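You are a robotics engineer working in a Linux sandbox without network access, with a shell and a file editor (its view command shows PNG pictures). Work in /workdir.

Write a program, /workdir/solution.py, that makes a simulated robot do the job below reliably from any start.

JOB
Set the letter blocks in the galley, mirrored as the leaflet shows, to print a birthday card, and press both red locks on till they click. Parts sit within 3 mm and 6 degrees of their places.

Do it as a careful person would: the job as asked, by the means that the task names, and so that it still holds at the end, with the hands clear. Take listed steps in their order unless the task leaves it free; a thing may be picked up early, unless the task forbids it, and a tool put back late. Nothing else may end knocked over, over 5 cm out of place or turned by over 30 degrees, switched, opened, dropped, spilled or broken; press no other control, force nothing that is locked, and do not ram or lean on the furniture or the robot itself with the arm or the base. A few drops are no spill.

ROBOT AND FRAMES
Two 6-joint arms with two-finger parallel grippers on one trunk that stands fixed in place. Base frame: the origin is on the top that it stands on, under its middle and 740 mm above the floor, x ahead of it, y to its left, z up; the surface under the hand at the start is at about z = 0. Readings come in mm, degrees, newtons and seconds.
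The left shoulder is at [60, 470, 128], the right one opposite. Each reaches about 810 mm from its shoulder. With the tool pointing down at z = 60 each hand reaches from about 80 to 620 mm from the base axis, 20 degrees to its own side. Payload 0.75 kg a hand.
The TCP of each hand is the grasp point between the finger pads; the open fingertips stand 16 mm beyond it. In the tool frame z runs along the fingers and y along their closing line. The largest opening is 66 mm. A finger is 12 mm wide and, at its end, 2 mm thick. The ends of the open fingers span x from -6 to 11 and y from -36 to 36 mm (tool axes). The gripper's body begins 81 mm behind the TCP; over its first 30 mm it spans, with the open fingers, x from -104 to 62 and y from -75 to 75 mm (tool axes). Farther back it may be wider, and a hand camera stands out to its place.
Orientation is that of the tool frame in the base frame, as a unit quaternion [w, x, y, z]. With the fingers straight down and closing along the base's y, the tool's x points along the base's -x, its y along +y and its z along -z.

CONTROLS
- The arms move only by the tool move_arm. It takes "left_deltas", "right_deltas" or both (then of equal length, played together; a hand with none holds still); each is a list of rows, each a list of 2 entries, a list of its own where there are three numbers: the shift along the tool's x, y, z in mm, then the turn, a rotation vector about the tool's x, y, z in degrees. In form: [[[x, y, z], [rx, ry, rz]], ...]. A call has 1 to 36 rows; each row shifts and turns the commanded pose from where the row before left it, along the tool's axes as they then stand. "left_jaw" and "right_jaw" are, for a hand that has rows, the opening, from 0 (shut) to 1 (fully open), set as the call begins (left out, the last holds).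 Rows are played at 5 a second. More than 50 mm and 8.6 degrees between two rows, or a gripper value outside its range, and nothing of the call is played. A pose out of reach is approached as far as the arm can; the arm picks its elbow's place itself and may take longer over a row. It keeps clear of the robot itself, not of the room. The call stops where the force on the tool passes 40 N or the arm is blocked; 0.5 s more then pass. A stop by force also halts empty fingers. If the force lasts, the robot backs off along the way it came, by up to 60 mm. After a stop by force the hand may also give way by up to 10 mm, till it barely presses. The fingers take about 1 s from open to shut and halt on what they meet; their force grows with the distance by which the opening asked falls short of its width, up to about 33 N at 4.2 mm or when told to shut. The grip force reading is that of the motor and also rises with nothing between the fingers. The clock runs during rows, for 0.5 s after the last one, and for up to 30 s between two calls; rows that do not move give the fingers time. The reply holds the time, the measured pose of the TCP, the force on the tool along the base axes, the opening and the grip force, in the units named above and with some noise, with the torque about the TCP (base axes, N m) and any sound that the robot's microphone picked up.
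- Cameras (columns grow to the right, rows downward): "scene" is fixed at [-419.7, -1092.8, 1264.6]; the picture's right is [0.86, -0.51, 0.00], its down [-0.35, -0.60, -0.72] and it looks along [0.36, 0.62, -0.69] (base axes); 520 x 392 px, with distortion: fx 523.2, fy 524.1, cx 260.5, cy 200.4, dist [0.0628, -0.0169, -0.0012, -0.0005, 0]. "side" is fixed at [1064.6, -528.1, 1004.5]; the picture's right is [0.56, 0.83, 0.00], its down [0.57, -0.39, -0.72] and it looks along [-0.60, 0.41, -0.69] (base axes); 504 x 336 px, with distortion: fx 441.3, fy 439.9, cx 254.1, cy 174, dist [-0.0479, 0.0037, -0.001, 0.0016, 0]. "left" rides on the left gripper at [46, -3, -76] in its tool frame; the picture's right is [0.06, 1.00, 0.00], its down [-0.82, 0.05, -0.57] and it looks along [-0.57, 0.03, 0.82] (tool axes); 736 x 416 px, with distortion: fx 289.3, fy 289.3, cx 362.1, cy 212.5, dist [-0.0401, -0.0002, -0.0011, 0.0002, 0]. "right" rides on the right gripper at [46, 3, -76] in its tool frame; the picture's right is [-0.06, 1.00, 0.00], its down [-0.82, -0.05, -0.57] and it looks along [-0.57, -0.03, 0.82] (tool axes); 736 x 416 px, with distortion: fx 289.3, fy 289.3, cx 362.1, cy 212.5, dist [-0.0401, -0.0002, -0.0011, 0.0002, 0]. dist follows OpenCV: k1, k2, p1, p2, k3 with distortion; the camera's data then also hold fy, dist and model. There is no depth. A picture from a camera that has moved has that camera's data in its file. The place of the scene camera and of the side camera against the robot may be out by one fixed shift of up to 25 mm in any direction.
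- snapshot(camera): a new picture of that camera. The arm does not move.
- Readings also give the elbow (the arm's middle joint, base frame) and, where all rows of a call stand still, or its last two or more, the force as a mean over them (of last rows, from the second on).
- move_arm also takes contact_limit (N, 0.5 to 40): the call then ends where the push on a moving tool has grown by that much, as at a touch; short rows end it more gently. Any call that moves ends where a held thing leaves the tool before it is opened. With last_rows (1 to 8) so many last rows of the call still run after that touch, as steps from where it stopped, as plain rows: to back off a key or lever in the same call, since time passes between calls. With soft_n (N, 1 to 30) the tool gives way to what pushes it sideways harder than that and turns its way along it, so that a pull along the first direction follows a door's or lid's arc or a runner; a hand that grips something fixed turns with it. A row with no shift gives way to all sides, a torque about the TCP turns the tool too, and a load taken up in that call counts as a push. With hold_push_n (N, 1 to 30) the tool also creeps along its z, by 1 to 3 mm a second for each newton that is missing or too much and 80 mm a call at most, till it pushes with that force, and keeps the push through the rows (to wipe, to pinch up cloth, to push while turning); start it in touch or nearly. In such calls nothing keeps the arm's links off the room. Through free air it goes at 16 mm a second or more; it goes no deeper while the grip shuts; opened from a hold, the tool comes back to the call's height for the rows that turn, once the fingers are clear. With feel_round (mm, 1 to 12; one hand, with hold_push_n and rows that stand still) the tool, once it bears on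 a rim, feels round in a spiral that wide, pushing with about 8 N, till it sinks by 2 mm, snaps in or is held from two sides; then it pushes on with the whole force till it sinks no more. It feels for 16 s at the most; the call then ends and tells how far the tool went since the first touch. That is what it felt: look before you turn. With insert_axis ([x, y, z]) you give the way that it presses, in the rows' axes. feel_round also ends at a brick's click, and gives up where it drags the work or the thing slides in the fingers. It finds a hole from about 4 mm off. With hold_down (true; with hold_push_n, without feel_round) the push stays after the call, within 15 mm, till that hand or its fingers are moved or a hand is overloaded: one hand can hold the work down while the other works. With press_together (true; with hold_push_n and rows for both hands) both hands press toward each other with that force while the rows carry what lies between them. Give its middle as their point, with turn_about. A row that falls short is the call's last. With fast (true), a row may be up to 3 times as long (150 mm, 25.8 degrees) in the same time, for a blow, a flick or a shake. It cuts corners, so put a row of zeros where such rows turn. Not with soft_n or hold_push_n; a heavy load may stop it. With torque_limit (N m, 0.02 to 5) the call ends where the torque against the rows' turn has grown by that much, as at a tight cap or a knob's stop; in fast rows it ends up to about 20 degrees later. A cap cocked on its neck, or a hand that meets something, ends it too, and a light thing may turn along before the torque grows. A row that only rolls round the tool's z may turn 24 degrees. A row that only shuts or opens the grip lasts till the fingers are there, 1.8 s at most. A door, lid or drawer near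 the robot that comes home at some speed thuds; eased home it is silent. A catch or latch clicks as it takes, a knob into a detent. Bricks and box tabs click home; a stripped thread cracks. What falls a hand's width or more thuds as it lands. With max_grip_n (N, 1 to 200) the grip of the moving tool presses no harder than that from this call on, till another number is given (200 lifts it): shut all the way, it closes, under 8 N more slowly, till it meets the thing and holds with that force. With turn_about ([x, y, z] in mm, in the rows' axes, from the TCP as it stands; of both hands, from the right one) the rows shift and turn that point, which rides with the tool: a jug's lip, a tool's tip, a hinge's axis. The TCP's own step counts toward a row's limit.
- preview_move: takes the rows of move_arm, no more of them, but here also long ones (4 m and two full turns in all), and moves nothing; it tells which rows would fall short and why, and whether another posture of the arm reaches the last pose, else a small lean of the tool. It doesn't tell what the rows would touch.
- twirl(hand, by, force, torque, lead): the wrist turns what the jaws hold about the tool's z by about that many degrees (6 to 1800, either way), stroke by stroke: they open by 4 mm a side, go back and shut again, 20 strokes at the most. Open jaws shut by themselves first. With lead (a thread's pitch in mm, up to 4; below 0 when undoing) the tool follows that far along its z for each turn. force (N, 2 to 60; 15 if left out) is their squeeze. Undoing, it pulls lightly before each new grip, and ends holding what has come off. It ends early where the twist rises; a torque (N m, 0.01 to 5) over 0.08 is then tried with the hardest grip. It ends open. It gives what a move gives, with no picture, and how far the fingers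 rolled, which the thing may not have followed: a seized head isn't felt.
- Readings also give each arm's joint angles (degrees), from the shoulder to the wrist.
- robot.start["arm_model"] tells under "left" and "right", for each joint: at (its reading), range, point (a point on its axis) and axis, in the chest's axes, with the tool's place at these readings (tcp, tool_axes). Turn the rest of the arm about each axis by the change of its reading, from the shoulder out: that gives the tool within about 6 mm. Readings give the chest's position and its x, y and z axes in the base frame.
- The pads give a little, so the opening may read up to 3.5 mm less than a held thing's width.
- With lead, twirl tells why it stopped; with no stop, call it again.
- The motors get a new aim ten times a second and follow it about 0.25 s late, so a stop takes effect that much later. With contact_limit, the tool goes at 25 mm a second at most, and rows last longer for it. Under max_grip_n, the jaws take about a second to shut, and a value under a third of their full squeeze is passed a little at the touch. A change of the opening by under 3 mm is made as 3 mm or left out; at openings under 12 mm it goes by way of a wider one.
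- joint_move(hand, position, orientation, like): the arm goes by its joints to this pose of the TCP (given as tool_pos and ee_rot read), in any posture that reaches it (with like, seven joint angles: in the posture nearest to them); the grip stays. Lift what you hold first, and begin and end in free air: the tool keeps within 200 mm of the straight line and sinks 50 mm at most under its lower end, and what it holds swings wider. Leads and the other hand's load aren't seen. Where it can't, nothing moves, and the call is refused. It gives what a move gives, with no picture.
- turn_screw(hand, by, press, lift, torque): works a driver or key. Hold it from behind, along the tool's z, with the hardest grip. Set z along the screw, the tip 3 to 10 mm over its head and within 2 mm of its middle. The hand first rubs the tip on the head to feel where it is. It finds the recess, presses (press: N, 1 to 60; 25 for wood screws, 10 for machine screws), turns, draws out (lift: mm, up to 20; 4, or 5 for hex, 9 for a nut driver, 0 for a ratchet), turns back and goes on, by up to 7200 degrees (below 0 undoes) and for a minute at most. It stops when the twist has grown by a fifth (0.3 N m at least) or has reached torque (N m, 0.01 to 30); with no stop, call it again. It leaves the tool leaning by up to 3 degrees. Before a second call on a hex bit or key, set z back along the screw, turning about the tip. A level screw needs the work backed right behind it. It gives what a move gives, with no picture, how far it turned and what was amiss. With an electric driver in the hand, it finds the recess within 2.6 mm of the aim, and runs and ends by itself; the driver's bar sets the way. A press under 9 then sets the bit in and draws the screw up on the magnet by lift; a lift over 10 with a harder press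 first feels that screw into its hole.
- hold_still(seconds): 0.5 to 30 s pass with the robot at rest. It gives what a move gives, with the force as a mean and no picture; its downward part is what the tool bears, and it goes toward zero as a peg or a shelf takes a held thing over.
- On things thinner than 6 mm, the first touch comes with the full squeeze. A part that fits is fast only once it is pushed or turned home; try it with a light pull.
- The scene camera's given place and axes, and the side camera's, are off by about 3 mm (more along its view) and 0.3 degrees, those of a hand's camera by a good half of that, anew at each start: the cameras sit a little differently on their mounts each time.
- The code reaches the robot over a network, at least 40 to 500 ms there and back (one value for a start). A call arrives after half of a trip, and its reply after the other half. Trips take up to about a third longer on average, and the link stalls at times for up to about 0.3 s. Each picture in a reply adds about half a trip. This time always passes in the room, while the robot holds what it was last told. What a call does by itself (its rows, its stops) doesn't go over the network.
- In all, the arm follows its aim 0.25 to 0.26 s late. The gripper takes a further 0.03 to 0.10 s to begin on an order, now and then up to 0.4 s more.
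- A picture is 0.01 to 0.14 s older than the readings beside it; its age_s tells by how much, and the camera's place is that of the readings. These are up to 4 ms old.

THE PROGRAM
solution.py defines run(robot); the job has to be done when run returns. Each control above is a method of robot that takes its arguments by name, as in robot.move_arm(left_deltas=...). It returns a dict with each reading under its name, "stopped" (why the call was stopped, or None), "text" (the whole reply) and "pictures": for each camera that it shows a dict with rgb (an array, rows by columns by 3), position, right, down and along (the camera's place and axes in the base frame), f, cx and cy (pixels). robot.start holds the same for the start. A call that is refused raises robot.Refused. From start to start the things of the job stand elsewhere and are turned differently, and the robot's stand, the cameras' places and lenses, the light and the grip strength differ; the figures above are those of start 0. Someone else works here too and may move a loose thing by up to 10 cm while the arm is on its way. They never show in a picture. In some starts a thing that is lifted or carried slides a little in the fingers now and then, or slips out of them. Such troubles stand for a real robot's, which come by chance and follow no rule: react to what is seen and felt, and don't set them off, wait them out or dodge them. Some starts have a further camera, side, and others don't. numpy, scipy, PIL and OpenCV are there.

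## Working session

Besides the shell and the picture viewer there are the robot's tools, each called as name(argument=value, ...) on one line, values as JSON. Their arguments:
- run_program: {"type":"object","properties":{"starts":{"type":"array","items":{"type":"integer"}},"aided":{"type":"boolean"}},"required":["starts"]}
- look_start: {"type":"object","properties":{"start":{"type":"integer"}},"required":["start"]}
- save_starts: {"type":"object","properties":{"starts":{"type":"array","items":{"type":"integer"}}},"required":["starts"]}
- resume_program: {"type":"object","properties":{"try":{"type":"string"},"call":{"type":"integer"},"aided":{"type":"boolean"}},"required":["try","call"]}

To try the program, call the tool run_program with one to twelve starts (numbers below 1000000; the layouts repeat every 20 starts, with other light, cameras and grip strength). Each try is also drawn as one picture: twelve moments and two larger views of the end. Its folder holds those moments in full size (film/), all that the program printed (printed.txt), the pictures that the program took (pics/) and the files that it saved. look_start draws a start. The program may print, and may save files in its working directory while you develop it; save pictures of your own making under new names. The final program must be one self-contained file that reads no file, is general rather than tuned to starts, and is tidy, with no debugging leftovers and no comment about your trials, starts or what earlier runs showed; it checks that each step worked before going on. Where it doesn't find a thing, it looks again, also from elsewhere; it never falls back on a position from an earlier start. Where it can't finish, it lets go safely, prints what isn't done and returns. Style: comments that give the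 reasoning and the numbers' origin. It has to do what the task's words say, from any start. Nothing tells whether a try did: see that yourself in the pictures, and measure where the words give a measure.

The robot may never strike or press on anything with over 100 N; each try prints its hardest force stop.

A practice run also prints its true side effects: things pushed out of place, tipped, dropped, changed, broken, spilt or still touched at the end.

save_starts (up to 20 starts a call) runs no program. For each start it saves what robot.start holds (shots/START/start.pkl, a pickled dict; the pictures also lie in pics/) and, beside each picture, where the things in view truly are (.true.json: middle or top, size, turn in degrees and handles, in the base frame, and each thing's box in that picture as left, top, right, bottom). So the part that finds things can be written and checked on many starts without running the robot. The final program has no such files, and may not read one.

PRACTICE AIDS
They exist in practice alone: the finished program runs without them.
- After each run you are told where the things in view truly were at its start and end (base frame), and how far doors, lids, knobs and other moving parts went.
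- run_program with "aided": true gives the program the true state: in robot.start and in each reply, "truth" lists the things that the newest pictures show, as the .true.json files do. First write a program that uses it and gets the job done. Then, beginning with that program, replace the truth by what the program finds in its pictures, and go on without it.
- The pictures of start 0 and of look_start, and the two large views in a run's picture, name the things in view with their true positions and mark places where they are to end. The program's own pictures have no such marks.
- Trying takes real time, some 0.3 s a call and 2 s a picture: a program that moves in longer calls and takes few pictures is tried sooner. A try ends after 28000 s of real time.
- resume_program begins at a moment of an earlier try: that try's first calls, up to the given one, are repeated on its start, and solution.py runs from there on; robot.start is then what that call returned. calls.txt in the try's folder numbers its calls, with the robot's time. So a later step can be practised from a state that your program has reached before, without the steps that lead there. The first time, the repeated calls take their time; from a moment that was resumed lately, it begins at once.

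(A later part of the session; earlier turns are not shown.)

```bash
cd /workdir && cat src/b_vision.py
```

```text
# ---------------------------------------------------------------------------------------------- pictures

WOOD, RED, SCARLET, INKLESS = range(4)      # a picture's feature layers


class Picture:
    """A hand camera's picture, with its feature layers and the mask of what may be measured."""

    def __init__(self, data):
        self.lens = np.array([[data["f"], 0, data["cx"]], [0, data["fy"], data["cy"]], [0, 0, 1]])
        self.dist = np.array(data["dist"], float)
        axes = np.array([data["right"], data["down"], data["along"]]).T
        self.read = pose(Rotation.from_matrix(axes), data["position"])      # the camera's pose as the motors tell it
        self.rgb = np.asarray(data["rgb"], np.uint8)
        self.free = np.ones(self.rgb.shape[:2], np.uint8)
        r, g, b = cv2.split(cv2.GaussianBlur(self.rgb.astype(np.float32), (0, 0), 0.7))
        # Red less blue tells wood from the grey, white and blue around it, also in shade. A lock has as little green
        # as blue, wood has more. The last layer tells bare wood from the dark letters at any brightness.
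        self.layers = cv2.merge([r - b, r, r - g - 1.5 * np.maximum(g - b, 0),
                                 0.6 * np.log(r + 20) + 2 * (r - b) / (r + b + 20)])

    def project(self, points):
        """Pixels of points in the camera's frame."""
        depth = np.maximum(points[..., 2], 1.0)
        x, y = points[..., 0] / depth, points[..., 1] / depth
        k1, k2, p1, p2, _ = self.dist
        r = np.minimum(x * x + y * y, 4)
        g = 1 + k1 * r + k2 * r * r
        u = np.stack([x * g + 2 * p1 * x * y + p2 * (r + 2 * x * x), y * g + p1 * (r + 2 * y * y) + 2 * p2 * x * y], -1)
        return u * np.diag(self.lens)[:2] + self.lens[:2, 2]

    @staticmethod
    def sample(image, pixels):
        u = pixels.astype(np.float32)
        if u.ndim == 2:
            return cv2.remap(image, u[None, :, 0], u[None, :, 1], cv2.INTER_LINEAR)[0]
        return cv2.remap(image, u[..., 0], u[..., 1], cv2.INTER_LINEAR)

    def plan(self, image, T, xs, ys, z):
        """The image as it falls on the plane at height z of the frame T (given in the camera's frame)."""
        x, y = np.meshgrid(xs, ys)
        return self.sample(image, self.project(apply(T, np.stack([x, y, np.full_like(x, z, float)], -1))))

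    def hide(self, mask, points, margin):
        """Strikes the hull of these points (camera frame) from a mask."""
        if points[:, 2].min() > 10:
            hull = cv2.convexHull(np.round(self.project(points)).astype(np.int32))
            cv2.fillConvexPoly(mask, hull, 0)
            cv2.polylines(mask, [hull], True, 0, 2 * margin + 1)

    def hide_fingers(self, tool, opening, margin):
        """Strikes the fingers, given the tool's pose in the camera's frame, and the picture's border."""
        self.free[:] = 1
        for side in (1, -1):
            outline = np.array([(7.9, 4.4, 16), (7.5, 0, 16), (-1.3, 0, 16), (-13.9, 1, -19), (19, 36, -35)])
            a, b, c, d, e = self.project(apply(tool, (outline + (0, opening / 2, 0)) * (1, side, 1)))
            far = a[0] + side * 900
            polygon = np.array([a, b, c, c + 5 * (d - c), (far, 900), (far, e[1] - 12), e])
            cv2.fillPoly(self.free, [np.round(polygon).astype(np.int32)], 0)
        self.free = cv2.erode(self.free, np.ones((2 * margin + 1,) * 2, np.uint8), borderValue=0)


# ---------------------------------------------------------------------------------------------- edge models
# A model takes the camera's place in the thing's frame and gives rows of: a point on an edge, the edge's
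# direction, the direction in which the layer falls off across it, and the layer.

def outline_edges(polygon, z, step, inset, layer):
    rows = []
    polygon = np.array(polygon, float)
    for a, b in zip(polygon, np.roll(polygon, -1, 0)):
        length = np.linalg.norm(b - a)
        d = (b - a) / length
        spare = min(inset, length / 2)
        n = max(1, round((length - 2 * spare) / step))
        for s in spare + (length - 2 * spare) * (np.arange(n) + 0.5) / n:
            rows.append([*(a + d * s), z, *d, 0, d[1], -d[0], 0, layer])
    return np.array(rows)


def box_edges(extent):
    """The twelve edges of a box that stands on the origin, each with the normals of its two faces."""
    rows, normals, axes = [], [], np.eye(3)
    for k, s, t in itertools.product(range(3), (1, -1), (1, -1)):
        a, b = s * axes[k - 1], t * axes[k - 2]
        for along in np.linspace(-1, 1, round(extent[k] - 3)) * (extent[k] / 2 - 2):
            rows.append([*((a + b + axes[Z]) * extent / 2 + along * axes[k]), *axes[k], *(a + b), WOOD])
            normals.append([a, b])
    return np.array(rows), np.array(normals)


def facing(edges, eye):
    return np.sum(edges[:, 6:9] * (eye - edges[:, :3]), 1) > 0


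GALLEY_EDGES = outline_edges(GALLEY_OUTLINE, RAIL_TOP, 2.0, 1.0, WOOD)
GLYPH_EDGES = {k: np.vstack([outline_edges(c, BLOCK_TOP, 1.0, 0.8, RED) for c in GLYPHS[k]]) for k in GLYPHS}
BODY_EDGES = {k: box_edges(np.array([WIDTH[k], BLOCK_LENGTH, BODY_TOP])) for k in GLYPHS}


def galley_edges(_eye):
    return GALLEY_EDGES


def block_edges(letter, eye, body=True):
    """The letter, unless it is seen edge on or from behind, and the body's silhouette."""
    glyph = GLYPH_EDGES[letter].copy()
    glyph[facing(glyph, eye), 2] = BODY_TOP         # where the letter's wall is seen, the colour changes at its foot
    glyph[:, 6:9] *= -1
    box, normals = BODY_EDGES[letter]
    seen = np.einsum("nij,nj->ni", normals, eye - box[:, :3]) > 0
    box = box[seen[:, 0] != seen[:, 1]]
    if unit(eye - (0, 0, BLOCK_TOP))[Z] < 0.25:
        return box
    return np.vstack([glyph, box]) if body else glyph


def lock_edges(eye):
    """The cylinder's silhouette: the far side of its top, the near side of its foot and the two lines between."""
    radius = LOCK_RADIUS - 0.45         # flutes, rounded edges and blur make it look this much slimmer
    a = np.radians(np.arange(0, 360, 5.0))
    out = np.c_[np.cos(a), np.sin(a), 0 * a]
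    rim = np.c_[radius * out, np.cross([0, 0, 1], out), out, np.full(len(a), SCARLET)]
    wall = facing(rim, eye)
    rim[:, 2] = np.where(wall, 0 if eye[2] > 0 else LOCK_TOP, LOCK_TOP if eye[2] > LOCK_TOP else 0)
    distance = math.hypot(eye[0], eye[1])
    if distance < 1.5 * LOCK_RADIUS:
        return rim
    sides = []
    for sign in (1, -1):
        b = math.atan2(eye[1], eye[0]) + sign * math.acos(radius / distance)
        n = np.array([math.cos(b), math.sin(b), 0])
        sides += [[*(radius * n + (0, 0, z)), 0, 0, 1, *n, SCARLET] for z in np.arange(2, LOCK_TOP - 1, 1.5)]
    return np.vstack([rim, sides])


def part_edges(kind, body=True):
    return lock_edges if kind == LOCK else lambda eye: block_edges(kind, eye, body)


@dataclass
class Fit:
    T: np.ndarray           # the thing in the camera's frame
    cov: np.ndarray
    edges: np.ndarray
    seen: np.ndarray        # the edge points in view
    good: np.ndarray        # those that the picture bears out

    @property
    def quality(self):
        """The share borne out; a thing that is mostly hidden can't score high."""
        return self.good.sum() / max(self.seen.sum(), 40)


def find_edges(picture, mask, T, edges, reach):
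    """Looks across each edge, up to reach pixels either way, for the strongest step near it."""
    points = edges[:, :3]
    u = picture.project(apply(T, points))
    along = unit(picture.project(apply(T, points + 0.1 * edges[:, 3:6])) - u)
    across = np.c_[along[:, 1], -along[:, 0]]
    across *= np.sign(np.sum(across * (picture.project(apply(T, points + 0.1 * edges[:, 6:9])) - u), 1))[:, None]
    steps = np.arange(-reach - 1, reach + 1.01, 0.5)
    line = u[:, None] + steps[None, :, None] * across[:, None]
    i = np.arange(len(edges))
    profile = sum(picture.sample(picture.layers, line + k * along[:, None]) for k in (-1, 0, 1)) / 3
    profile = profile[i, :, edges[:, 9].astype(int)]
    fall, steps = profile[:, :-2] - profile[:, 2:], steps[1:-1]
    peak = (fall[:, 1:-1] >= fall[:, :-2]) & (fall[:, 1:-1] > fall[:, 2:])
    score = np.where(peak, fall[:, 1:-1] * np.exp(-0.5 * (steps[1:-1] / reach) ** 2), 0)
    k = score.argmax(1) + 1
    a, b, c = fall[i, k - 1], fall[i, k], fall[i, k + 1]
    offset = steps[k] + 0.25 * (a - c) / np.minimum(a - 2 * b + c, -1e-6)
    seen = (picture.sample(mask, u) > 0) & (apply(T, points)[:, 2] > 20)
    found = seen & (score.max(1) > 0) & (b > 3)          # 3 grey levels a pixel stand clear of the grain
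    return u, across, offset, seen, found


NUDGES = [twist(0.01 * e) for e in np.eye(6)]


def fit_edges(picture, model, prior, cov, reaches, start=None, mask=None):
    """The pose that best agrees with the picture's edges and with a prior pose of covariance cov.

    Blur makes bright areas a little wider; that is fitted along, for each layer."""
    mask = picture.free if mask is None else mask
    T = prior if start is None else start
    weight = np.eye(9) / 0.25 ** 2
    weight[:6, :6] = np.linalg.inv(cov)
    x = np.zeros(9)
    for reach in reaches:
        edges = model(inverse(T)[:3, 3])
        u, across, offset, seen, found = find_edges(picture, mask, T, edges, reach)
        J = np.stack([np.sum((picture.project(apply(T @ n, edges[:, :3])) - u) * across, 1) / 0.01 for n in NUDGES]
                     + [edges[:, 9] == layer for layer in (WOOD, RED, SCARLET)], 1)
        off_prior = np.r_[untwist(inverse(prior) @ T), 0, 0, 0]
        x[:6] = 0
        for scale in np.geomspace(reach, max(0.5, reach / 5), 5):
            w = found / (1 + ((offset - J @ x) / scale) ** 2) ** 2 / max(0.6, reach / 3) ** 2
            H = J.T @ (J * w[:, None]) + weight
            x = np.linalg.solve(H, J.T @ (w * offset) - weight @ off_prior)
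        T = T @ twist(x[:6])
    return Fit(T, np.linalg.inv(H)[:6, :6], edges, seen, found & (abs(offset - J @ x) < 1))


def spread(*sigmas):
    return np.diag(np.square(np.array(sigmas, float)))


def pixels_per_mm(picture, T):
    return picture.lens[0, 0] / max(T[2, 3], 50)


# ---------------------------------------------------------------------------------------------- searching

def galley_template(step, angle):
    """+1 on the galley's wood, -1 in its channels and in a band round it."""
    half = round(152 / step)
    layers = np.zeros((2, 2 * half + 1, 2 * half + 1), np.uint8)
    for layer, polygon in zip(layers, (GALLEY_OUTLINE, [(-134, -70), (134, -70), (134, 70), (-134, 70)])):
        points = np.array(polygon) @ turn(Z, angle)[:2, :2].T / step + half
        cv2.fillPoly(layer, [np.round(points * 16).astype(np.int32)], 1, shift=4)
    return 2 * layers[0].astype(np.float32) - layers[1]


def galley_wood(picture):
    """+1 for reddish-brown, -1 for anything else; 0 where hidden, and on the blocks' yellower wood."""
    r, g, b = cv2.split(picture.rgb.astype(np.float32))
    brown = (r - b > 0.25 * (r + 10)) & (g - b > 0.1 * (r - b))
    return np.where(brown, g - b < 0.58 * (r - b), -1.0).astype(np.float32) * picture.free


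def search_galley(pictures, cameras, centre, radius, angles, step):
    """The best-matching galley poses, one for each angle, from the pictures laid together on the rails' plane."""
    span = np.arange(-radius - 152, radius + 152 + step / 2, step)
    xs, ys = centre[0] + span, centre[1] + span
    total = weight = 0
    for picture, camera in zip(pictures, cameras):
        view = picture.plan(galley_wood(picture), inverse(camera), xs, ys, RAIL_TOP)
        total, weight = total + view, weight + abs(view)
    mosaic = (total / np.maximum(weight, 1)).astype(np.float32)
    found = []
    for angle in angles:
        template = galley_template(step, angle)
        _, score, _, (i, j) = cv2.minMaxLoc(cv2.matchTemplate(mosaic, template, cv2.TM_CCORR))
        half = len(template) // 2
        found.append((score * step ** 2, shift(xs[i + half], ys[j + half]) @ turn(Z, angle)))
    return sorted(found, key=lambda f: -f[0])


class LetterMatcher:
    """Correlates round patches of a top view with every letter at every tenth degree."""
    STEP, RADIUS = 1.5, 14      # mm a pixel, pixels

    def __init__(self):
        span = np.arange(-self.RADIUS, self.RADIUS + 1)
        i, j = np.meshgrid(span, span)
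        inside = np.hypot(i, j) <= self.RADIUS
        self.i, self.j = i[inside], j[inside]
        self.keys, patterns, masks = [], [], []
        for letter, contours in GLYPHS.items():
            drawing = np.ones((256, 256), np.float32)       # 4 pixels a millimetre
            cv2.fillPoly(drawing, [np.round(np.array(c) * 4 + 128).astype(np.int32) for c in contours], 0)
            drawing = cv2.GaussianBlur(drawing, (0, 0), 3.5)
            for angle in range(0, 180 if letter in SYMMETRIC else 360, 10):
                p = np.c_[self.i, self.j] * self.STEP @ turn(Z, angle)[:2, :2]
                mask = np.all(abs(p) < size(letter)[:2] / 2, 1)
                pattern = Picture.sample(drawing, p * 4 + 128)
                self.keys.append((letter, angle))
                patterns.append(unit((pattern - pattern[mask].mean()) * mask))
                masks.append(mask)
        self.patterns, self.masks = np.float32(patterns).T, np.float32(masks).T
        bare = np.maximum(self.patterns, 0)
        self.bare = bare / bare.sum(0)

    def scores(self, view, wood, rows, columns):
        """Faint patterns score low, and so do those that have no wood round the letter."""
        around = rows[:, None] + self.j, columns[:, None] + self.i
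        patches = view[around] - view[around].mean(1, keepdims=True)
        count = self.masks.sum(0)
        variance = np.square(patches) @ self.masks - np.square(patches @ self.masks) / count
        match = patches @ self.patterns / np.sqrt(variance + 0.015 * count)
        return match * np.minimum(1, np.float32(wood[around]) @ self.bare / 0.7)


MATCHER = LetterMatcher()


def peaks(scores, places, least, distance):
    """Indices of the best scores, no two of them closer than distance."""
    kept = []
    for k in np.argsort(-scores):
        if scores[k] < least:
            break
        if all(np.linalg.norm(places[k] - places[other]) > distance for other in kept):
            kept.append(k)
    return kept


def disc_mean(view, radius):
    n = math.ceil(radius)
    disc = np.float32(np.hypot(*np.mgrid[-n:n + 1, -n:n + 1]) <= radius)
    return cv2.filter2D(np.float32(view), -1, disc / disc.sum(), borderType=cv2.BORDER_CONSTANT)


def reaches_for(picture, T, error):
    """Search widths in pixels that close in from an error in millimetres."""
    return np.geomspace(max(3.0, error * pixels_per_mm(picture, T)), 2, 4)


def fit_askew(picture, kind, T, mask):
    """The best fit of a part that may lean on a rim or a rail, given where its top is."""
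    top = shift(z=size(kind)[Z])
    guesses = [T @ top @ turn(Z, way) @ turn(X, 14) @ turn(Z, -way) @ inverse(top) for way in range(0, 360, 60)]
    return max((fit_edges(picture, part_edges(kind), guess, spread(4, 4, 6, 8, 8, 6), reaches_for(picture, T, 3.5), mask=mask)
                for guess in guesses), key=lambda fit: fit.quality)


def search_parts(picture, T, x_range, y_range, cov, mask=None, kinds=None):
    """Blocks and locks that stand upright near z = 0 of the frame T (given in the camera's frame): (kind, fit, score)."""
    mask = picture.free if mask is None else mask
    step, border = MATCHER.STEP, MATCHER.RADIUS + 1
    xs, ys = (np.arange(low - border * step, high + border * step, step) for low, high in (x_range, y_range))
    blur = max(0.3, 0.5 * pixels_per_mm(picture, T @ shift(np.mean(x_range), np.mean(y_range))))
    layers = cv2.GaussianBlur(picture.layers, (0, 0), blur)
    inner = np.zeros((len(ys), len(xs)), bool)
    inner[border:-border, border:-border] = True
    found = []

    def refine(kind, row, column, angle, score):
        guess = T @ shift(xs[column], ys[row]) @ turn(Z, angle)
        fit = fit_edges(picture, part_edges(kind), guess, cov, reaches_for(picture, guess, 2.5), mask=mask)
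        if fit.quality < 0.8 and score > 0.7 and pixels_per_mm(picture, guess) > 1.7:
            askew = fit_askew(picture, kind, fit.T, mask)
            fit = askew if askew.quality > fit.quality + 0.15 else fit
        return kind, fit, score + fit.quality - 0.1 * (kind == "I")      # any letter's stroke passes for an I

    letters = [k for k in kinds or GLYPHS if k != LOCK]
    if letters:
        view = picture.plan(layers, T, xs, ys, BLOCK_TOP - 1)
        visible = picture.plan(mask, T, xs, ys, BLOCK_TOP - 1)
        tan = view[..., WOOD] > 0.22 * (view[..., RED] + 10)
        rows, columns = np.nonzero(inner & (disc_mean(tan, 12) > 0.1) & (disc_mean(visible, 10) > 0.97))
        if len(rows):
            # Where the lamp glares on a block, its wood is nearly white and its letter only a little darker.
            scores = np.maximum(MATCHER.scores(view[..., INKLESS], tan, rows, columns),
                                MATCHER.scores(view[..., RED] / 100, tan | (view[..., RED] > 200), rows, columns))
            scores[:, [letter not in letters for letter, _ in MATCHER.keys]] = -1
            places = np.c_[rows, columns] * step
            for k in peaks(scores.max(1), places, 0.55, 14):
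                # Similar letters peak at slightly different places: try the best few that differ.
                near = np.nonzero(np.linalg.norm(places - places[k], axis=1) < 5)[0]
                best = scores[near].max(0)
                trials = []
                for t in np.argsort(-best):
                    letter, angle = MATCHER.keys[t]
                    if len(trials) == 3 or best[t] < best.max() - 0.2:
                        break
                    if all(letter != l or abs((angle - a + 180) % 360 - 180) > 40 for l, a, _ in trials):
                        trials.append((letter, angle, t))
                found.append(max((refine(l, rows[n], columns[n], a, best[t]) for l, a, t in trials
                                  for n in [near[scores[near, t].argmax()]]), key=lambda f: f[2]))
    if kinds is None or LOCK in kinds:
        # A lock is red both where its top and where its foot would be.
        red = np.float32(layers[..., SCARLET] > 0.3 * (layers[..., RED] + 25))
        cover = sum(disc_mean(picture.plan(red, T, xs, ys, z), LOCK_RADIUS / step) for z in (0, LOCK_TOP)) / 2
        cover *= inner & (picture.plan(mask, T, xs, ys, LOCK_TOP) > 0)
        rows, columns = np.nonzero((cover > 0.7) & (cover == cv2.dilate(cover, np.ones((9, 9)))))
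        for k in peaks(cover[rows, columns], np.c_[rows, columns] * step, 0.7, 22)[:8]:
            found.append(refine(LOCK, rows[k], columns[k], 0, cover[rows[k], columns[k]]))
    # Of two finds that overlap only the better one stands.
    found = [f for f in found if f[1].quality > 0.6 and f[2] > 1.42]
    places = np.array([(inverse(T) @ fit.T)[:2, 3] for _, fit, _ in found])
    return [found[k] for k in peaks(np.array([f[2] for f in found]), places, 0, 16)]


def finger_offset(pictures, tool):
    """How far the open fingers lie from where the camera's given place puts them (tool frame).

    They are black and stay put in the picture, so the brightest value of each pixel shows them cleanly."""
    picture = pictures[0]
    light = cv2.GaussianBlur(np.max([p.rgb.mean(2) for p in pictures], 0).astype(np.float32), (0, 0), 0.7)
    points, normals = [], []
    for side in (1, -1):
        for a, b, n in (((14.1, 22.6, -19.1), (7.9, 4.4, 16), 14), ((7.5, 0, 16), (-1.3, 0, 16), 8),
                        ((-1.3, 0, 16), (-13.9, 3.4, -19.1), 14)):
            line = (np.linspace(a, b, n + 4)[2:-2] + (0, FULL_OPENING / 2, 0)) * (1, side, 1)
            d = unit(np.diff(picture.project(apply(tool, line[[0, -1]])), axis=0)[0])
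            points.append(line)
            normals.append(np.tile(side * np.array([-d[1], d[0]]), (n, 1)))
    points, normals = np.vstack(points), np.vstack(normals)
    offset = np.zeros(3)
    for step, width in ((1.0, 2.5), (0.5, 1.5), (0.2, 1.0), (0.07, 0.8)):
        n = 6 if step == 1 else 3
        trials = offset + step * np.array(list(itertools.product(range(-n, n + 1), repeat=3)))
        u = picture.project(apply(tool, trials[:, None] + points))
        outside, inside = (picture.sample(light, u + s * width * normals) for s in (1, -1))
        offset = trials[np.sum((outside - inside) / (outside + inside + 40), 1).argmax()]
    return offset


def leaflet_plane(pictures, cameras):
    """The leaflet as x = a + b y + c z, from print matched between pictures and triangulated; None if not seen."""
    sift, matcher, views, cloud = cv2.SIFT_create(), cv2.BFMatcher(), [], [np.zeros((0, 3))]
    for picture, camera in zip(pictures, cameras):
        keys, codes = sift.detectAndCompute(cv2.cvtColor(picture.rgb, cv2.COLOR_RGB2GRAY), picture.free)
        if len(keys) > 10:
            u = cv2.undistortPoints(np.array([k.pt for k in keys])[:, None], picture.lens, picture.dist)[:, 0]
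            views.append((camera[:3, 3], unit(np.c_[u, np.ones(len(u))] @ camera[:3, :3].T), codes))
    for (a, rays_a, codes_a), (b, rays_b, codes_b) in itertools.combinations(views, 2):
        pairs = [m for m, n in matcher.knnMatch(codes_a, codes_b, k=2) if m.distance < 0.75 * n.distance]
        u, v = rays_a[[m.queryIdx for m in pairs]], rays_b[[m.trainIdx for m in pairs]]
        cos = np.sum(u * v, 1)
        s = (u @ (b - a) - cos * (v @ (b - a))) / (1 - cos * cos + 1e-9)
        t = cos * s - v @ (b - a)
        on_a, on_b = a + u * s[:, None], b + v * t[:, None]
        cloud.append(on_a[(np.linalg.norm(on_a - on_b, axis=1) < 2) & (cos < 0.99) & (s > 50) & (t > 50)])
    cloud = np.vstack(cloud)
    cloud = cloud[(cloud[:, 2] > 35) & (cloud[:, 0] > 300) & (cloud[:, 0] < 800)]       # above the parts, on the table
    if len(cloud) < 25:
        return None
    A, random, best = np.c_[np.ones(len(cloud)), cloud[:, 1:]], np.random.default_rng(0), np.zeros(len(cloud), bool)
    for _ in range(400):
        three = random.choice(len(cloud), 3, replace=False)
        plane = np.linalg.lstsq(A[three], cloud[three, 0], rcond=None)[0]
        on = abs(A @ plane - cloud[:, 0]) < 3
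        if on.sum() > best.sum() and abs(plane[1]) < 0.5 and 0.1 < plane[2] < 1.2:
            best = on
    return np.linalg.lstsq(A[best], cloud[best, 0], rcond=None)[0] if best.sum() >= 25 else None
```

```bash
cd /workdir && cat src/c_robot.py src/d_plan.py
```

```text
# ---------------------------------------------------------------------------------------------- the robot's errors

class Setback(Exception):
    """A step didn't work out; it can be tried again."""


class Impasse(Exception):
    """The job can't be finished."""


class Calibration:
    """A Kalman filter over each arm's errors and the galley's place.

    An arm has six joint offsets, four sags under its own weight and six errors of the camera's mount."""
    ARM_SIGMAS = [1.5, 1.5, 1.5, 3, 3, 3] + [0.5] * 4 + [0.4] * 3 + [0.25] * 3
    UNMODELLED = spread(0.3, 0.3, 0.3, 0.1, 0.1, 0.1)       # of the tool's pose, from one posture to the next
    FIRST = dict(left=0, right=16)

    def __init__(self):
        self.x = np.zeros(35)
        self.P = spread(*self.ARM_SIGMAS * 2, 0, 0, 0)
        self.mounts = {}

    def errors(self, hand, q, x=None):
        e = (self.x if x is None else x)[self.FIRST[hand]:]
        upper, fore, wrist = levers(q)
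        return e[:6] + (0, -e[6] * upper - e[7] * fore, e[8] * fore, 0, e[9] * wrist, 0)

    def tool(self, hand, q, x=None):
        """Where the tool truly is at these motor angles."""
        return forward(hand, q + self.errors(hand, q, x))

    def motors(self, hand, T):
        q = joints(hand, T)
        return q - self.errors(hand, q - self.errors(hand, q))

    def mount(self, hand, x=None):
        """The camera in the tool's frame."""
        first = self.FIRST[hand]
        return twist((self.x if x is None else x)[first + 10:first + 16]) @ self.mounts[hand]

    def camera(self, hand, q, x=None):
        return self.tool(hand, q, x) @ self.mount(hand, x)

    def galley(self, x=None):
        x = self.x if x is None else x
        return shift(x[32], x[33]) @ turn(Z, x[34])

    def shift_fingers(self, hand, offset):
        first = self.FIRST[hand]
        self.x[first + 10:first + 13] = -offset

    def place_galley(self, T):
        self.x[32:] = T[0, 3], T[1, 3], heading(T)
        self.P[32:] = self.P[:, 32:] = 0
        self.loosen_galley(30, 10)

    def loosen_galley(self, distance, angle):
        self.P[32:, 32:] += spread(distance, distance, angle)

    def forget(self, hand):
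        """Keeps the estimates but not the confidence in them, for a second pass over the same pictures."""
        own = slice(self.FIRST[hand], self.FIRST[hand] + 16)
        self.P[own] = self.P[:, own] = 0
        self.P[own, own] = spread(*self.ARM_SIGMAS)

    def expect(self, hand, q):
        """The galley in the camera's frame, its derivatives by the state, and its covariance."""
        def seen(x):
            return inverse(self.camera(hand, q, x)) @ self.galley(x)
        T, H, first = seen(self.x), np.zeros((6, 35)), self.FIRST[hand]
        for i in [*range(first, first + 16), 32, 33, 34]:
            H[:, i] = untwist(inverse(T) @ seen(self.x + 0.01 * (np.arange(35) == i))) / 0.01
        by_tool = H[:, first + 10:first + 16]
        return T, H, H @ self.P @ H.T + by_tool @ self.UNMODELLED @ by_tool.T

    def update(self, expected, H, cov, fit):
        """Takes in a fit that had this expectation as its prior."""
        gain = self.P @ H.T @ np.linalg.inv(cov)
        self.x = self.x + gain @ untwist(inverse(expected) @ fit.T)
        self.P = self.P - gain @ (cov - fit.cov) @ gain.T


# ---------------------------------------------------------------------------------------------- moving an arm

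class Arm:
    """Moves one arm to true poses.

    A joint stays short of its aim by its sag and, against its way, by its friction: both are added to the aim."""
    FRICTION = np.array([0.27, 0.55, 0.48, 0.15, 0.11, 0.32])       # aim less reading, half the gap between the two ways
    STILL = [[0.0, 0.0, 0.0], [0.0, 0.0, 0.0]]

    def __init__(self, robot, hand, calibration):
        self.robot, self.hand, self.calibration = robot, hand, calibration
        self.side = 1 if hand == "left" else -1
        self.bias = np.zeros(6)
        self.clicks = 0
        self.note(robot.start)
        self.aim, self.aim_known = forward(hand, self.q), False
        # The place that comes with a picture is off by a fixed shift in the base frame, unlike the tool's readings.
        read = Picture(robot.start["pictures"][hand]).read
        self.correction = shift(*(apply(self.aim, CAMERAS[hand]) - read[:3, 3]))
        calibration.mounts[hand] = inverse(self.aim) @ self.correction @ read

    def note(self, reply):
        w, *xyz = reply[self.hand + "_ee_rot"]
        self.q = joints(self.hand, pose(Rotation.from_quat([*xyz, w]), reply[self.hand + "_tool_pos"]))
        self.opening = reply[self.hand + "_gripper_width"]
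        self.push = reply[self.hand + "_wrist_force"][Z]
        self.listen(reply)

    def listen(self, reply):
        self.clicks += bool(re.search(r"heard:.*(snap|click)", reply["text"]))

    @property
    def tool(self):
        return self.calibration.tool(self.hand, self.q)

    def snapshot(self):
        reply = self.robot.snapshot(camera=self.hand)
        self.listen(reply)
        picture = Picture(reply["pictures"][self.hand])
        self.q = picture.q = joints(self.hand, self.correction @ picture.read @ inverse(self.calibration.mounts[self.hand]))
        picture.hand = self.hand
        picture.hide_fingers(inverse(self.calibration.mount(self.hand)), self.opening, 3)
        return picture

    def sag(self, q):
        upper, fore, wrist = levers(q)
        return self.bias + (0, 0.55 * (upper + fore) + 0.4 * wrist, -0.68 * fore - 0.4 * wrist, 0, -0.3 * wrist, 0)

    def aims(self, path):
        """The poses to command so that the motors follow this path of joint angles."""
        steps = np.diff(path, axis=0)
        ways = np.sign(steps) * (np.abs(steps) > 0.03)
        return [forward(self.hand, q + self.sag(q) + way * self.FRICTION) for q, way in zip(path, [ways[0], *ways])]

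    def rows(self, poses):
        rows = []
        for a, b in zip([self.aim] + poses, poses):
            step = untwist(inverse(a) @ b)
            n = math.ceil(max(np.linalg.norm(step[:3]) / 48, np.linalg.norm(step[3:]) / 8.4, 1e-9))     # a row's limits
            parts = [a @ twist(step * k / n) for k in range(n + 1)]
            rows += [untwist(inverse(c) @ d).reshape(2, 3).tolist() for c, d in zip(parts, parts[1:])]
        return rows

    def play(self, poses, opening=None, rest=0, **options):
        """Commands these poses in turn; tells whether the robot went through with it."""
        rows = self.rows(poses) + [self.STILL] * rest
        if opening is not None:
            options[self.hand + "_jaw"] = min(1.0, opening / FULL_OPENING)
        self.aim = poses[-1] if poses else self.aim
        for first in range(0, len(rows), 36):
            reply = self.robot.move_arm(**{self.hand + "_deltas": rows[first:first + 36]}, **options)
            self.note(reply)
            if reply["stopped"] or "out of reach" in reply["text"]:
                log("STOPPED", reply["stopped"], [l for l in reply["text"].split("\n") if "reach" in l])   #D
                self.aim, self.aim_known = forward(self.hand, self.q), False
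                return False
        return True

    def jump(self, T):
        """Commands a pose outright, in free air; after that the aim is known again."""
        q = self.calibration.motors(self.hand, T)
        self.aim, self.aim_known = forward(self.hand, q + self.sag(q)), True
        x, y, z, w = Rotation.from_matrix(self.aim[:3, :3]).as_quat().tolist()
        like = [q[0], 78.8 - q[1], 0.0, q[2] + 11.2, *q[3:]]       # the robot counts two joints from other zeros
        self.note(self.robot.joint_move(hand=self.hand, position=self.aim[:3, 3].tolist(), orientation=[w, x, y, z],
                                        like=[float(a) for a in like]))

    def route(self, poses, step=35):
        path = [self.q]
        for T in poses:
            path += joint_path(self.hand, path[-1], self.calibration.motors(self.hand, T), step)[1:]
        return path

    def can_follow(self, path):
        poses = self.aims(path)
        poses = poses[::-1][::math.ceil(len(poses) / 36)][::-1]
        rows = [untwist(inverse(a) @ b).reshape(2, 3).tolist() for a, b in zip([self.aim] + poses, poses)]
        return "fall short" not in self.robot.preview_move(**{self.hand + "_deltas": rows})["text"]

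    def follow(self, path, opening=None, free=True):
        """Drives the motors along the path. In free air, what they then miss tells how the sag is misjudged."""
        done = self.play(self.aims(path), opening)
        if done and free:
            moved = np.abs(path[-1] - path[-2]) > 0.15
            self.bias += 0.25 * moved * np.clip(path[-1] - self.q, -0.6, 0.6)
        return done

    def move(self, T, opening=None, step=35, free=True):
        return self.follow(self.route([T], step), opening, free)

    def steer(self, held, goal, free=True, step=5):
        """A short move of a frame that rides with the tool.

        The big joints stick and then jump by millimetres. So the wrist does what it can, and the shoulder the
        height, as long as that leaves the frame within 1.5 degrees of straight."""
        def miss(q):
            return untwist(inverse(goal) @ self.calibration.tool(self.hand, q) @ held)
        q, level_enough = self.q.copy(), abs(miss(self.q)[2]) < 1.2
        active = [3, 4, 5] if level_enough else [1, 3, 4, 5]
        used = [0, 1, 5] if level_enough else [0, 1, 2, 5]
        for _ in range(2):
            J = np.stack([(miss(q + 0.01 * np.eye(6)[j]) - miss(q)) / 0.01 for j in active], 1)
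            q[active] -= np.linalg.lstsq(J[used], miss(q)[used], rcond=1e-4)[0]
        if np.hypot(*miss(q)[3:5]) > 1.5 or np.abs(q - self.q).max() > 6:
            return self.move(goal @ inverse(held), step=step, free=free)
        n = math.ceil(max(np.linalg.norm(miss(self.q)[:3]) / step, 1))
        return self.follow(list(np.linspace(self.q, q, n + 1)), free=free)

    def settle(self, held, goal, across, upright, tries=4):
        """Steers until the frame is within these distances of the goal; returns what it misses by."""
        for k in range(tries + 1):
            miss = untwist(inverse(goal) @ self.tool @ held)
            log("    settle", k, miss)   #D
            if k == tries or (np.all(np.abs(miss[:2]) < across) and abs(miss[2]) < upright
                              and np.abs(miss[3:]).max() < 1.6):
                return miss
            self.steer(held, goal)

    def lower(self, held, goal):
        """Lowers a frame to the goal, or until it bears on something; returns how far above the goal it stays.

        The force readings are mostly friction. But the arm gives about 0.6 N a millimetre, so a step that is aimed
        from where the arm is can't press harder than 5 N."""
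        def height():
            return (inverse(goal) @ self.tool @ held)[2, 3]
        step = 5
        for _ in range(20):
            before = height()
            if before < 1 or step > 8:
                break
            self.steer(held, goal @ shift(z=before - step), free=False, step=3)
            step = 5 if before - height() > 1 else step + 3         # a joint may only have stuck: try once more
        return height()

    def press(self):
        """Presses straight down, about 2.5 N harder at each step, until it clicks; tells whether it did.

        It gives up where the fingers slide, or just short of the 40 N at which the robot stops by itself."""
        clicks, start = self.clicks, self.tool[2, 3]
        for _ in range(25):
            if not self.play([shift(z=-4) @ self.aim]) or self.clicks > clicks:
                break
            log("    press", self.push, self.tool[2, 3] - start)   #D
            if self.push > 36 or start - self.tool[2, 3] > 6:
                break
        self.relax()
        return self.clicks > clicks

    def relax(self):
        """Stops pressing: aims at where the arm is."""
        for _ in range(2):      # it springs back a little as it is unloaded
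            easy = forward(self.hand, self.q + self.sag(self.q))
            far = np.linalg.norm((easy - self.aim)[:3, 3]) > 12
            self.play([easy])
            if not far:
                break

    def grip(self, opening):
        self.play([], opening, rest=1)
        for _ in range(3):      # the fingers may begin late
            if abs(self.opening - opening) < 2:
                break
            before = self.opening
            self.play([], rest=1)
            if abs(self.opening - before) < 0.3:
                break


# ---------------------------------------------------------------------------------------------- choosing grasps

CARRY = 48.0            # a carried part's underside: 17 mm over a lock on a tray, and no far drop if it slips
GRIP_HEIGHT = 11.5      # fingertips over a part's underside: they stay 3.5 mm over the rails
SLANT = 7.0             # of a block going into its channel: one end leads by 4 mm, and it still has 0.8 mm of play
# The gripper's outline in the tool frame: body, camera, wrist and open fingers.
GRIPPER = np.array([(x, s * y, z) for s in (1, -1) for x, y, z in
                    [(-104, 35, -81), (-104, 35, -111), (-25, 75, -81), (25, 75, -81), (62, 35, -68), (62, 35, -111),
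                     (40, 40, -200), (-40, 40, -200), (0, 56, -19), (0, 36, 16)]], float)
# A finger's inner and outer corners, y counted from its pad, at four heights over its tip.
FINGER = np.array([(x, y, 16 - h) for h in (0, 6, 12, 18) for x in np.linspace(-1.3 - 0.36 * h, 7.9 + 0.18 * h, 3)
                   for y in (0, 2.2 + 0.26 * h, 4.4 + 0.52 * h)])


@dataclass(eq=False)
class Part:
    kind: str
    T: np.ndarray           # in the base frame
    score: float = 0.0


@dataclass(eq=False)
class Place:
    kind: str
    name: str
    T: np.ndarray           # in the galley's frame
    before: "Place"         # its neighbour on the stop's side, or None
    last: bool = False      # whether the lock comes next
    found: np.ndarray = None        # where its part was last seen, once that is set
    clicked: bool = False

    @property
    def done(self):
        return self.found is not None and (self.kind != LOCK or self.clicked)

    def suits(self, T):
        """Whether a part seen at T sits well: the job allows 3 mm and 6 degrees, and a lock needs its 1.2 mm gap."""
        miss = untwist(inverse(self.T) @ T)
        if self.kind == LOCK:
            return np.hypot(*miss[:2]) < 3 and miss[Z] < 6
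        return (np.hypot(*miss[:2]) < 2.2 and miss[Z] < 3 and np.linalg.norm(miss[3:]) < 5
                and not (self.last and miss[X] < -1))


@dataclass
class Plan:
    cost: float
    hand: str
    part: Part
    facing: np.ndarray      # which of the part's look-alike poses is meant, in its frame
    grasp: np.ndarray       # the tool in that pose's frame
    opening: float
    stopover: np.ndarray = None     # where to put the part down, if it can't go straight to its place


def list_places():
    """All places in the leaflet's order: the two words, then the locks."""
    blocks, locks = [], []
    for word, y, x, pin in LINES:
        before = None
        for n, letter in enumerate(word):
            before = Place(letter, f"{letter}, letter {n + 1} of {word}", shift(x - WIDTH[letter] / 2, y, FLOOR), before,
                           n == len(word) - 1)
            blocks.append(before)
            x -= WIDTH[letter] + LETTER_GAP
        locks.append(Place(LOCK, f"the lock of {word}", shift(pin, y, FLOOR), before))
    return blocks + locks


def look_alikes(kind):
    return [turn(Z, a) for a in (range(0, 360, 30) if kind == LOCK else (0, 180) if kind in SYMMETRIC else (0,))]


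def grasp_pose(kind, spin, lean):
    """The tool in the part's frame. Unspun, it holds a block by its ends, so that the fingers are over the rails.

    Leaning about the closing line keeps the part upright. The I is narrower than a finger and is held
    off-centre, away from its neighbour."""
    aside = -2.0 if kind == "I" and spin % 180 == 0 else 0
    return shift(aside, 0, GRIP_HEIGHT) @ turn(Z, spin) @ turn(Y, lean) @ DOWN @ shift(*-TIP)


def slant(hand, place, galley):
    """A part's lean on its way in. A block's low end is towards the shoulder, as a sinking arm strays outwards."""
    towards = np.sign(apply(inverse(galley @ place.T), SHOULDERS[hand])[Y])
    return turn(X, 0 if place.kind == LOCK else -towards * SLANT)


def ramp(value, easy, limit):
    """0 where a value is easy, rising to 1 at its limit, and infinite beyond."""
    t = np.maximum((value - easy) / (limit - easy), 0)
    return np.where(t > 1, np.inf, t * t)


def finger_room(tool, opening, parts):
    """The fingers' least distance from these parts on their way straight down to the tool pose."""
    points = apply(tool, np.vstack([(FINGER + (0, opening / 2, 0)) * (1, side, 1) for side in (1, -1)]))
    room = 50.0
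    for part in parts:
        if apart(part.T, tool) < 90:
            box = apply(part.T, corners(part.kind))
            low = points[points[:, 2] < box[:, 2].max() + 1]
            hull = cv2.convexHull(np.float32(box[:, :2]))
            room = min([room] + [-cv2.pointPolygonTest(hull, (float(x), float(y)), True) for x, y, _ in low])
    return room


class Planner:
    SPINS, LEANS = (0, 180, 90, 270), (0, 8, -8, 16, -16, 24, -24, 32, -32)
    STOPOVER_COST = 2.0

    def __init__(self, calibration):
        self.calibration = calibration
        self.leaflet = np.array([400.0, 0, 0.5])        # until it is seen, taken to stand right behind the galley
        self.free_spots = np.zeros((0, 2))

    def clearances(self, tools):
        """The gripper's distance from the leaflet, from the mast at the origin and from the nearer shoulder's axis."""
        x, y, z = np.moveaxis(np.einsum("...ij,nj->...ni", tools[..., :3, :3], GRIPPER) + tools[..., None, :3, 3], -1, 0)
        a, b, c = self.leaflet
        return (((a + b * y + c * z - x) / math.sqrt(1 + b * b + c * c)).min(-1), np.hypot(x, y).min(-1),
                np.hypot(x - SHOULDERS["left"][0], abs(y) - SHOULDERS["left"][1]).min(-1))

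    def keeps_clear(self, tools):
        """Whether a path stays 15 mm off the leaflet, or at least as far off as its ends are."""
        leaflet = self.clearances(tools)[0]
        return leaflet.min() >= min(15, leaflet[0] - 1, leaflet[-1] - 1)

    def strain(self, hand, tools):
        """How awkward tool poses are for an arm; infinite where it can't take them."""
        first = Calibration.FIRST[hand]
        true = joints(hand, tools)
        q = true - self.calibration.x[first:first + 6]
        leaflet, mast, shoulder = self.clearances(tools)
        return (2 * ramp(np.minimum(q, true)[..., 2], 55, 22)       # a straight elbow makes the tool wander
                + ramp(q[..., 4], 105, 122) + ramp(q[..., 4], 40, 20) + ramp(abs(q[..., 3]), 50, 80)
                + ramp(abs(q[..., 5]), 150, 168) + ramp(q[..., 2], 140, 160)
                + 2 * ramp(leaflet, 25, 6) + ramp(mast, 70, 45) + 4 * ramp(shoulder, 125, 70))

    def visit(self, hand, poses, grasps):
        """The strain of having a part at each pose, and over it, with each grasp."""
        poses, grasps = np.array(poses)[:, None], np.array(grasps)
        return np.maximum(self.strain(hand, poses @ grasps), self.strain(hand, at_height(poses, CARRY) @ grasps))

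    def plans(self, part, place, others, neighbours):
        """The ways to take a part to its place, the easiest first."""
        kind = part.kind
        ways = [(spin, lean) for spin in self.SPINS[:2 if kind == LOCK else 4] for lean in self.LEANS]
        grasps = [grasp_pose(kind, spin, lean) for spin, lean in ways]
        leaning = np.array([(lean / 32) ** 2 for _, lean in ways])
        galley = self.calibration.galley()
        target = galley @ place.T
        snug = [np.inf if spin % 180 else 0.15 * max(0, 2 - finger_room(target @ g, size(kind)[1] + 4, neighbours))
                for (spin, _), g in zip(ways, grasps)]
        setting = {hand: self.visit(hand, [target @ slant(hand, place, galley)], grasps)[0] + snug + leaning
                   for hand in SHOULDERS}
        picks = []
        for hand in SHOULDERS:
            strain = self.visit(hand, [part.T @ f for f in look_alikes(kind)], grasps)
            for i, k in zip(*np.nonzero(np.isfinite(strain))):
                facing, width = look_alikes(kind)[i], size(kind)[0 if ways[k][0] % 180 else 1]
                # 7 mm a side forgives any miss; 4 mm gets between close neighbours.
                crowding, opening = min((cost + 3 * ramp(finger_room(part.T @ facing @ grasps[k], width + 2 * gap, others),
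                                                         4, -3), width + 2 * gap) for gap, cost in ((7, 0), (4, 0.3)))
                picks.append((k, Plan(0.6 * strain[i, k] + crowding, hand, part, facing, grasps[k], opening)))
        plans = [Plan(**{**vars(p), "cost": p.cost + setting[p.hand][k]}) for k, p in picks]
        if min([p.cost for p in plans] + [np.inf]) > self.STOPOVER_COST:
            plans += self.stopovers(picks, grasps, leaning, setting, others)
        return sorted((p for p in plans if np.isfinite(p.cost)), key=lambda p: p.cost)

    def stopovers(self, picks, grasps, leaning, setting, others):
        """Plans that put the part on the bare table, to be taken again the other way round or by the other hand."""
        spots = [shift(x, y) @ turn(Z, angle) for x, y in self.free_spots
                 if all(apart(shift(x, y), other.T) > 60 for other in others) for angle in range(0, 360, 30)]
        if not spots:
            return []
        there = {hand: 0.6 * self.visit(hand, spots, grasps) for hand in SHOULDERS}
        onward = np.min([(there[hand] + setting[hand]).min(1) for hand in SHOULDERS], 0)
        plans = []
        for k, pick in picks:
            rest = there[pick.hand][:, k] + onward
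            cost = pick.cost + 0.5 * leaning[k] + rest.min() + self.STOPOVER_COST
            plans.append(Plan(**{**vars(pick), "cost": cost, "stopover": spots[rest.argmin()]}))
        return plans
```

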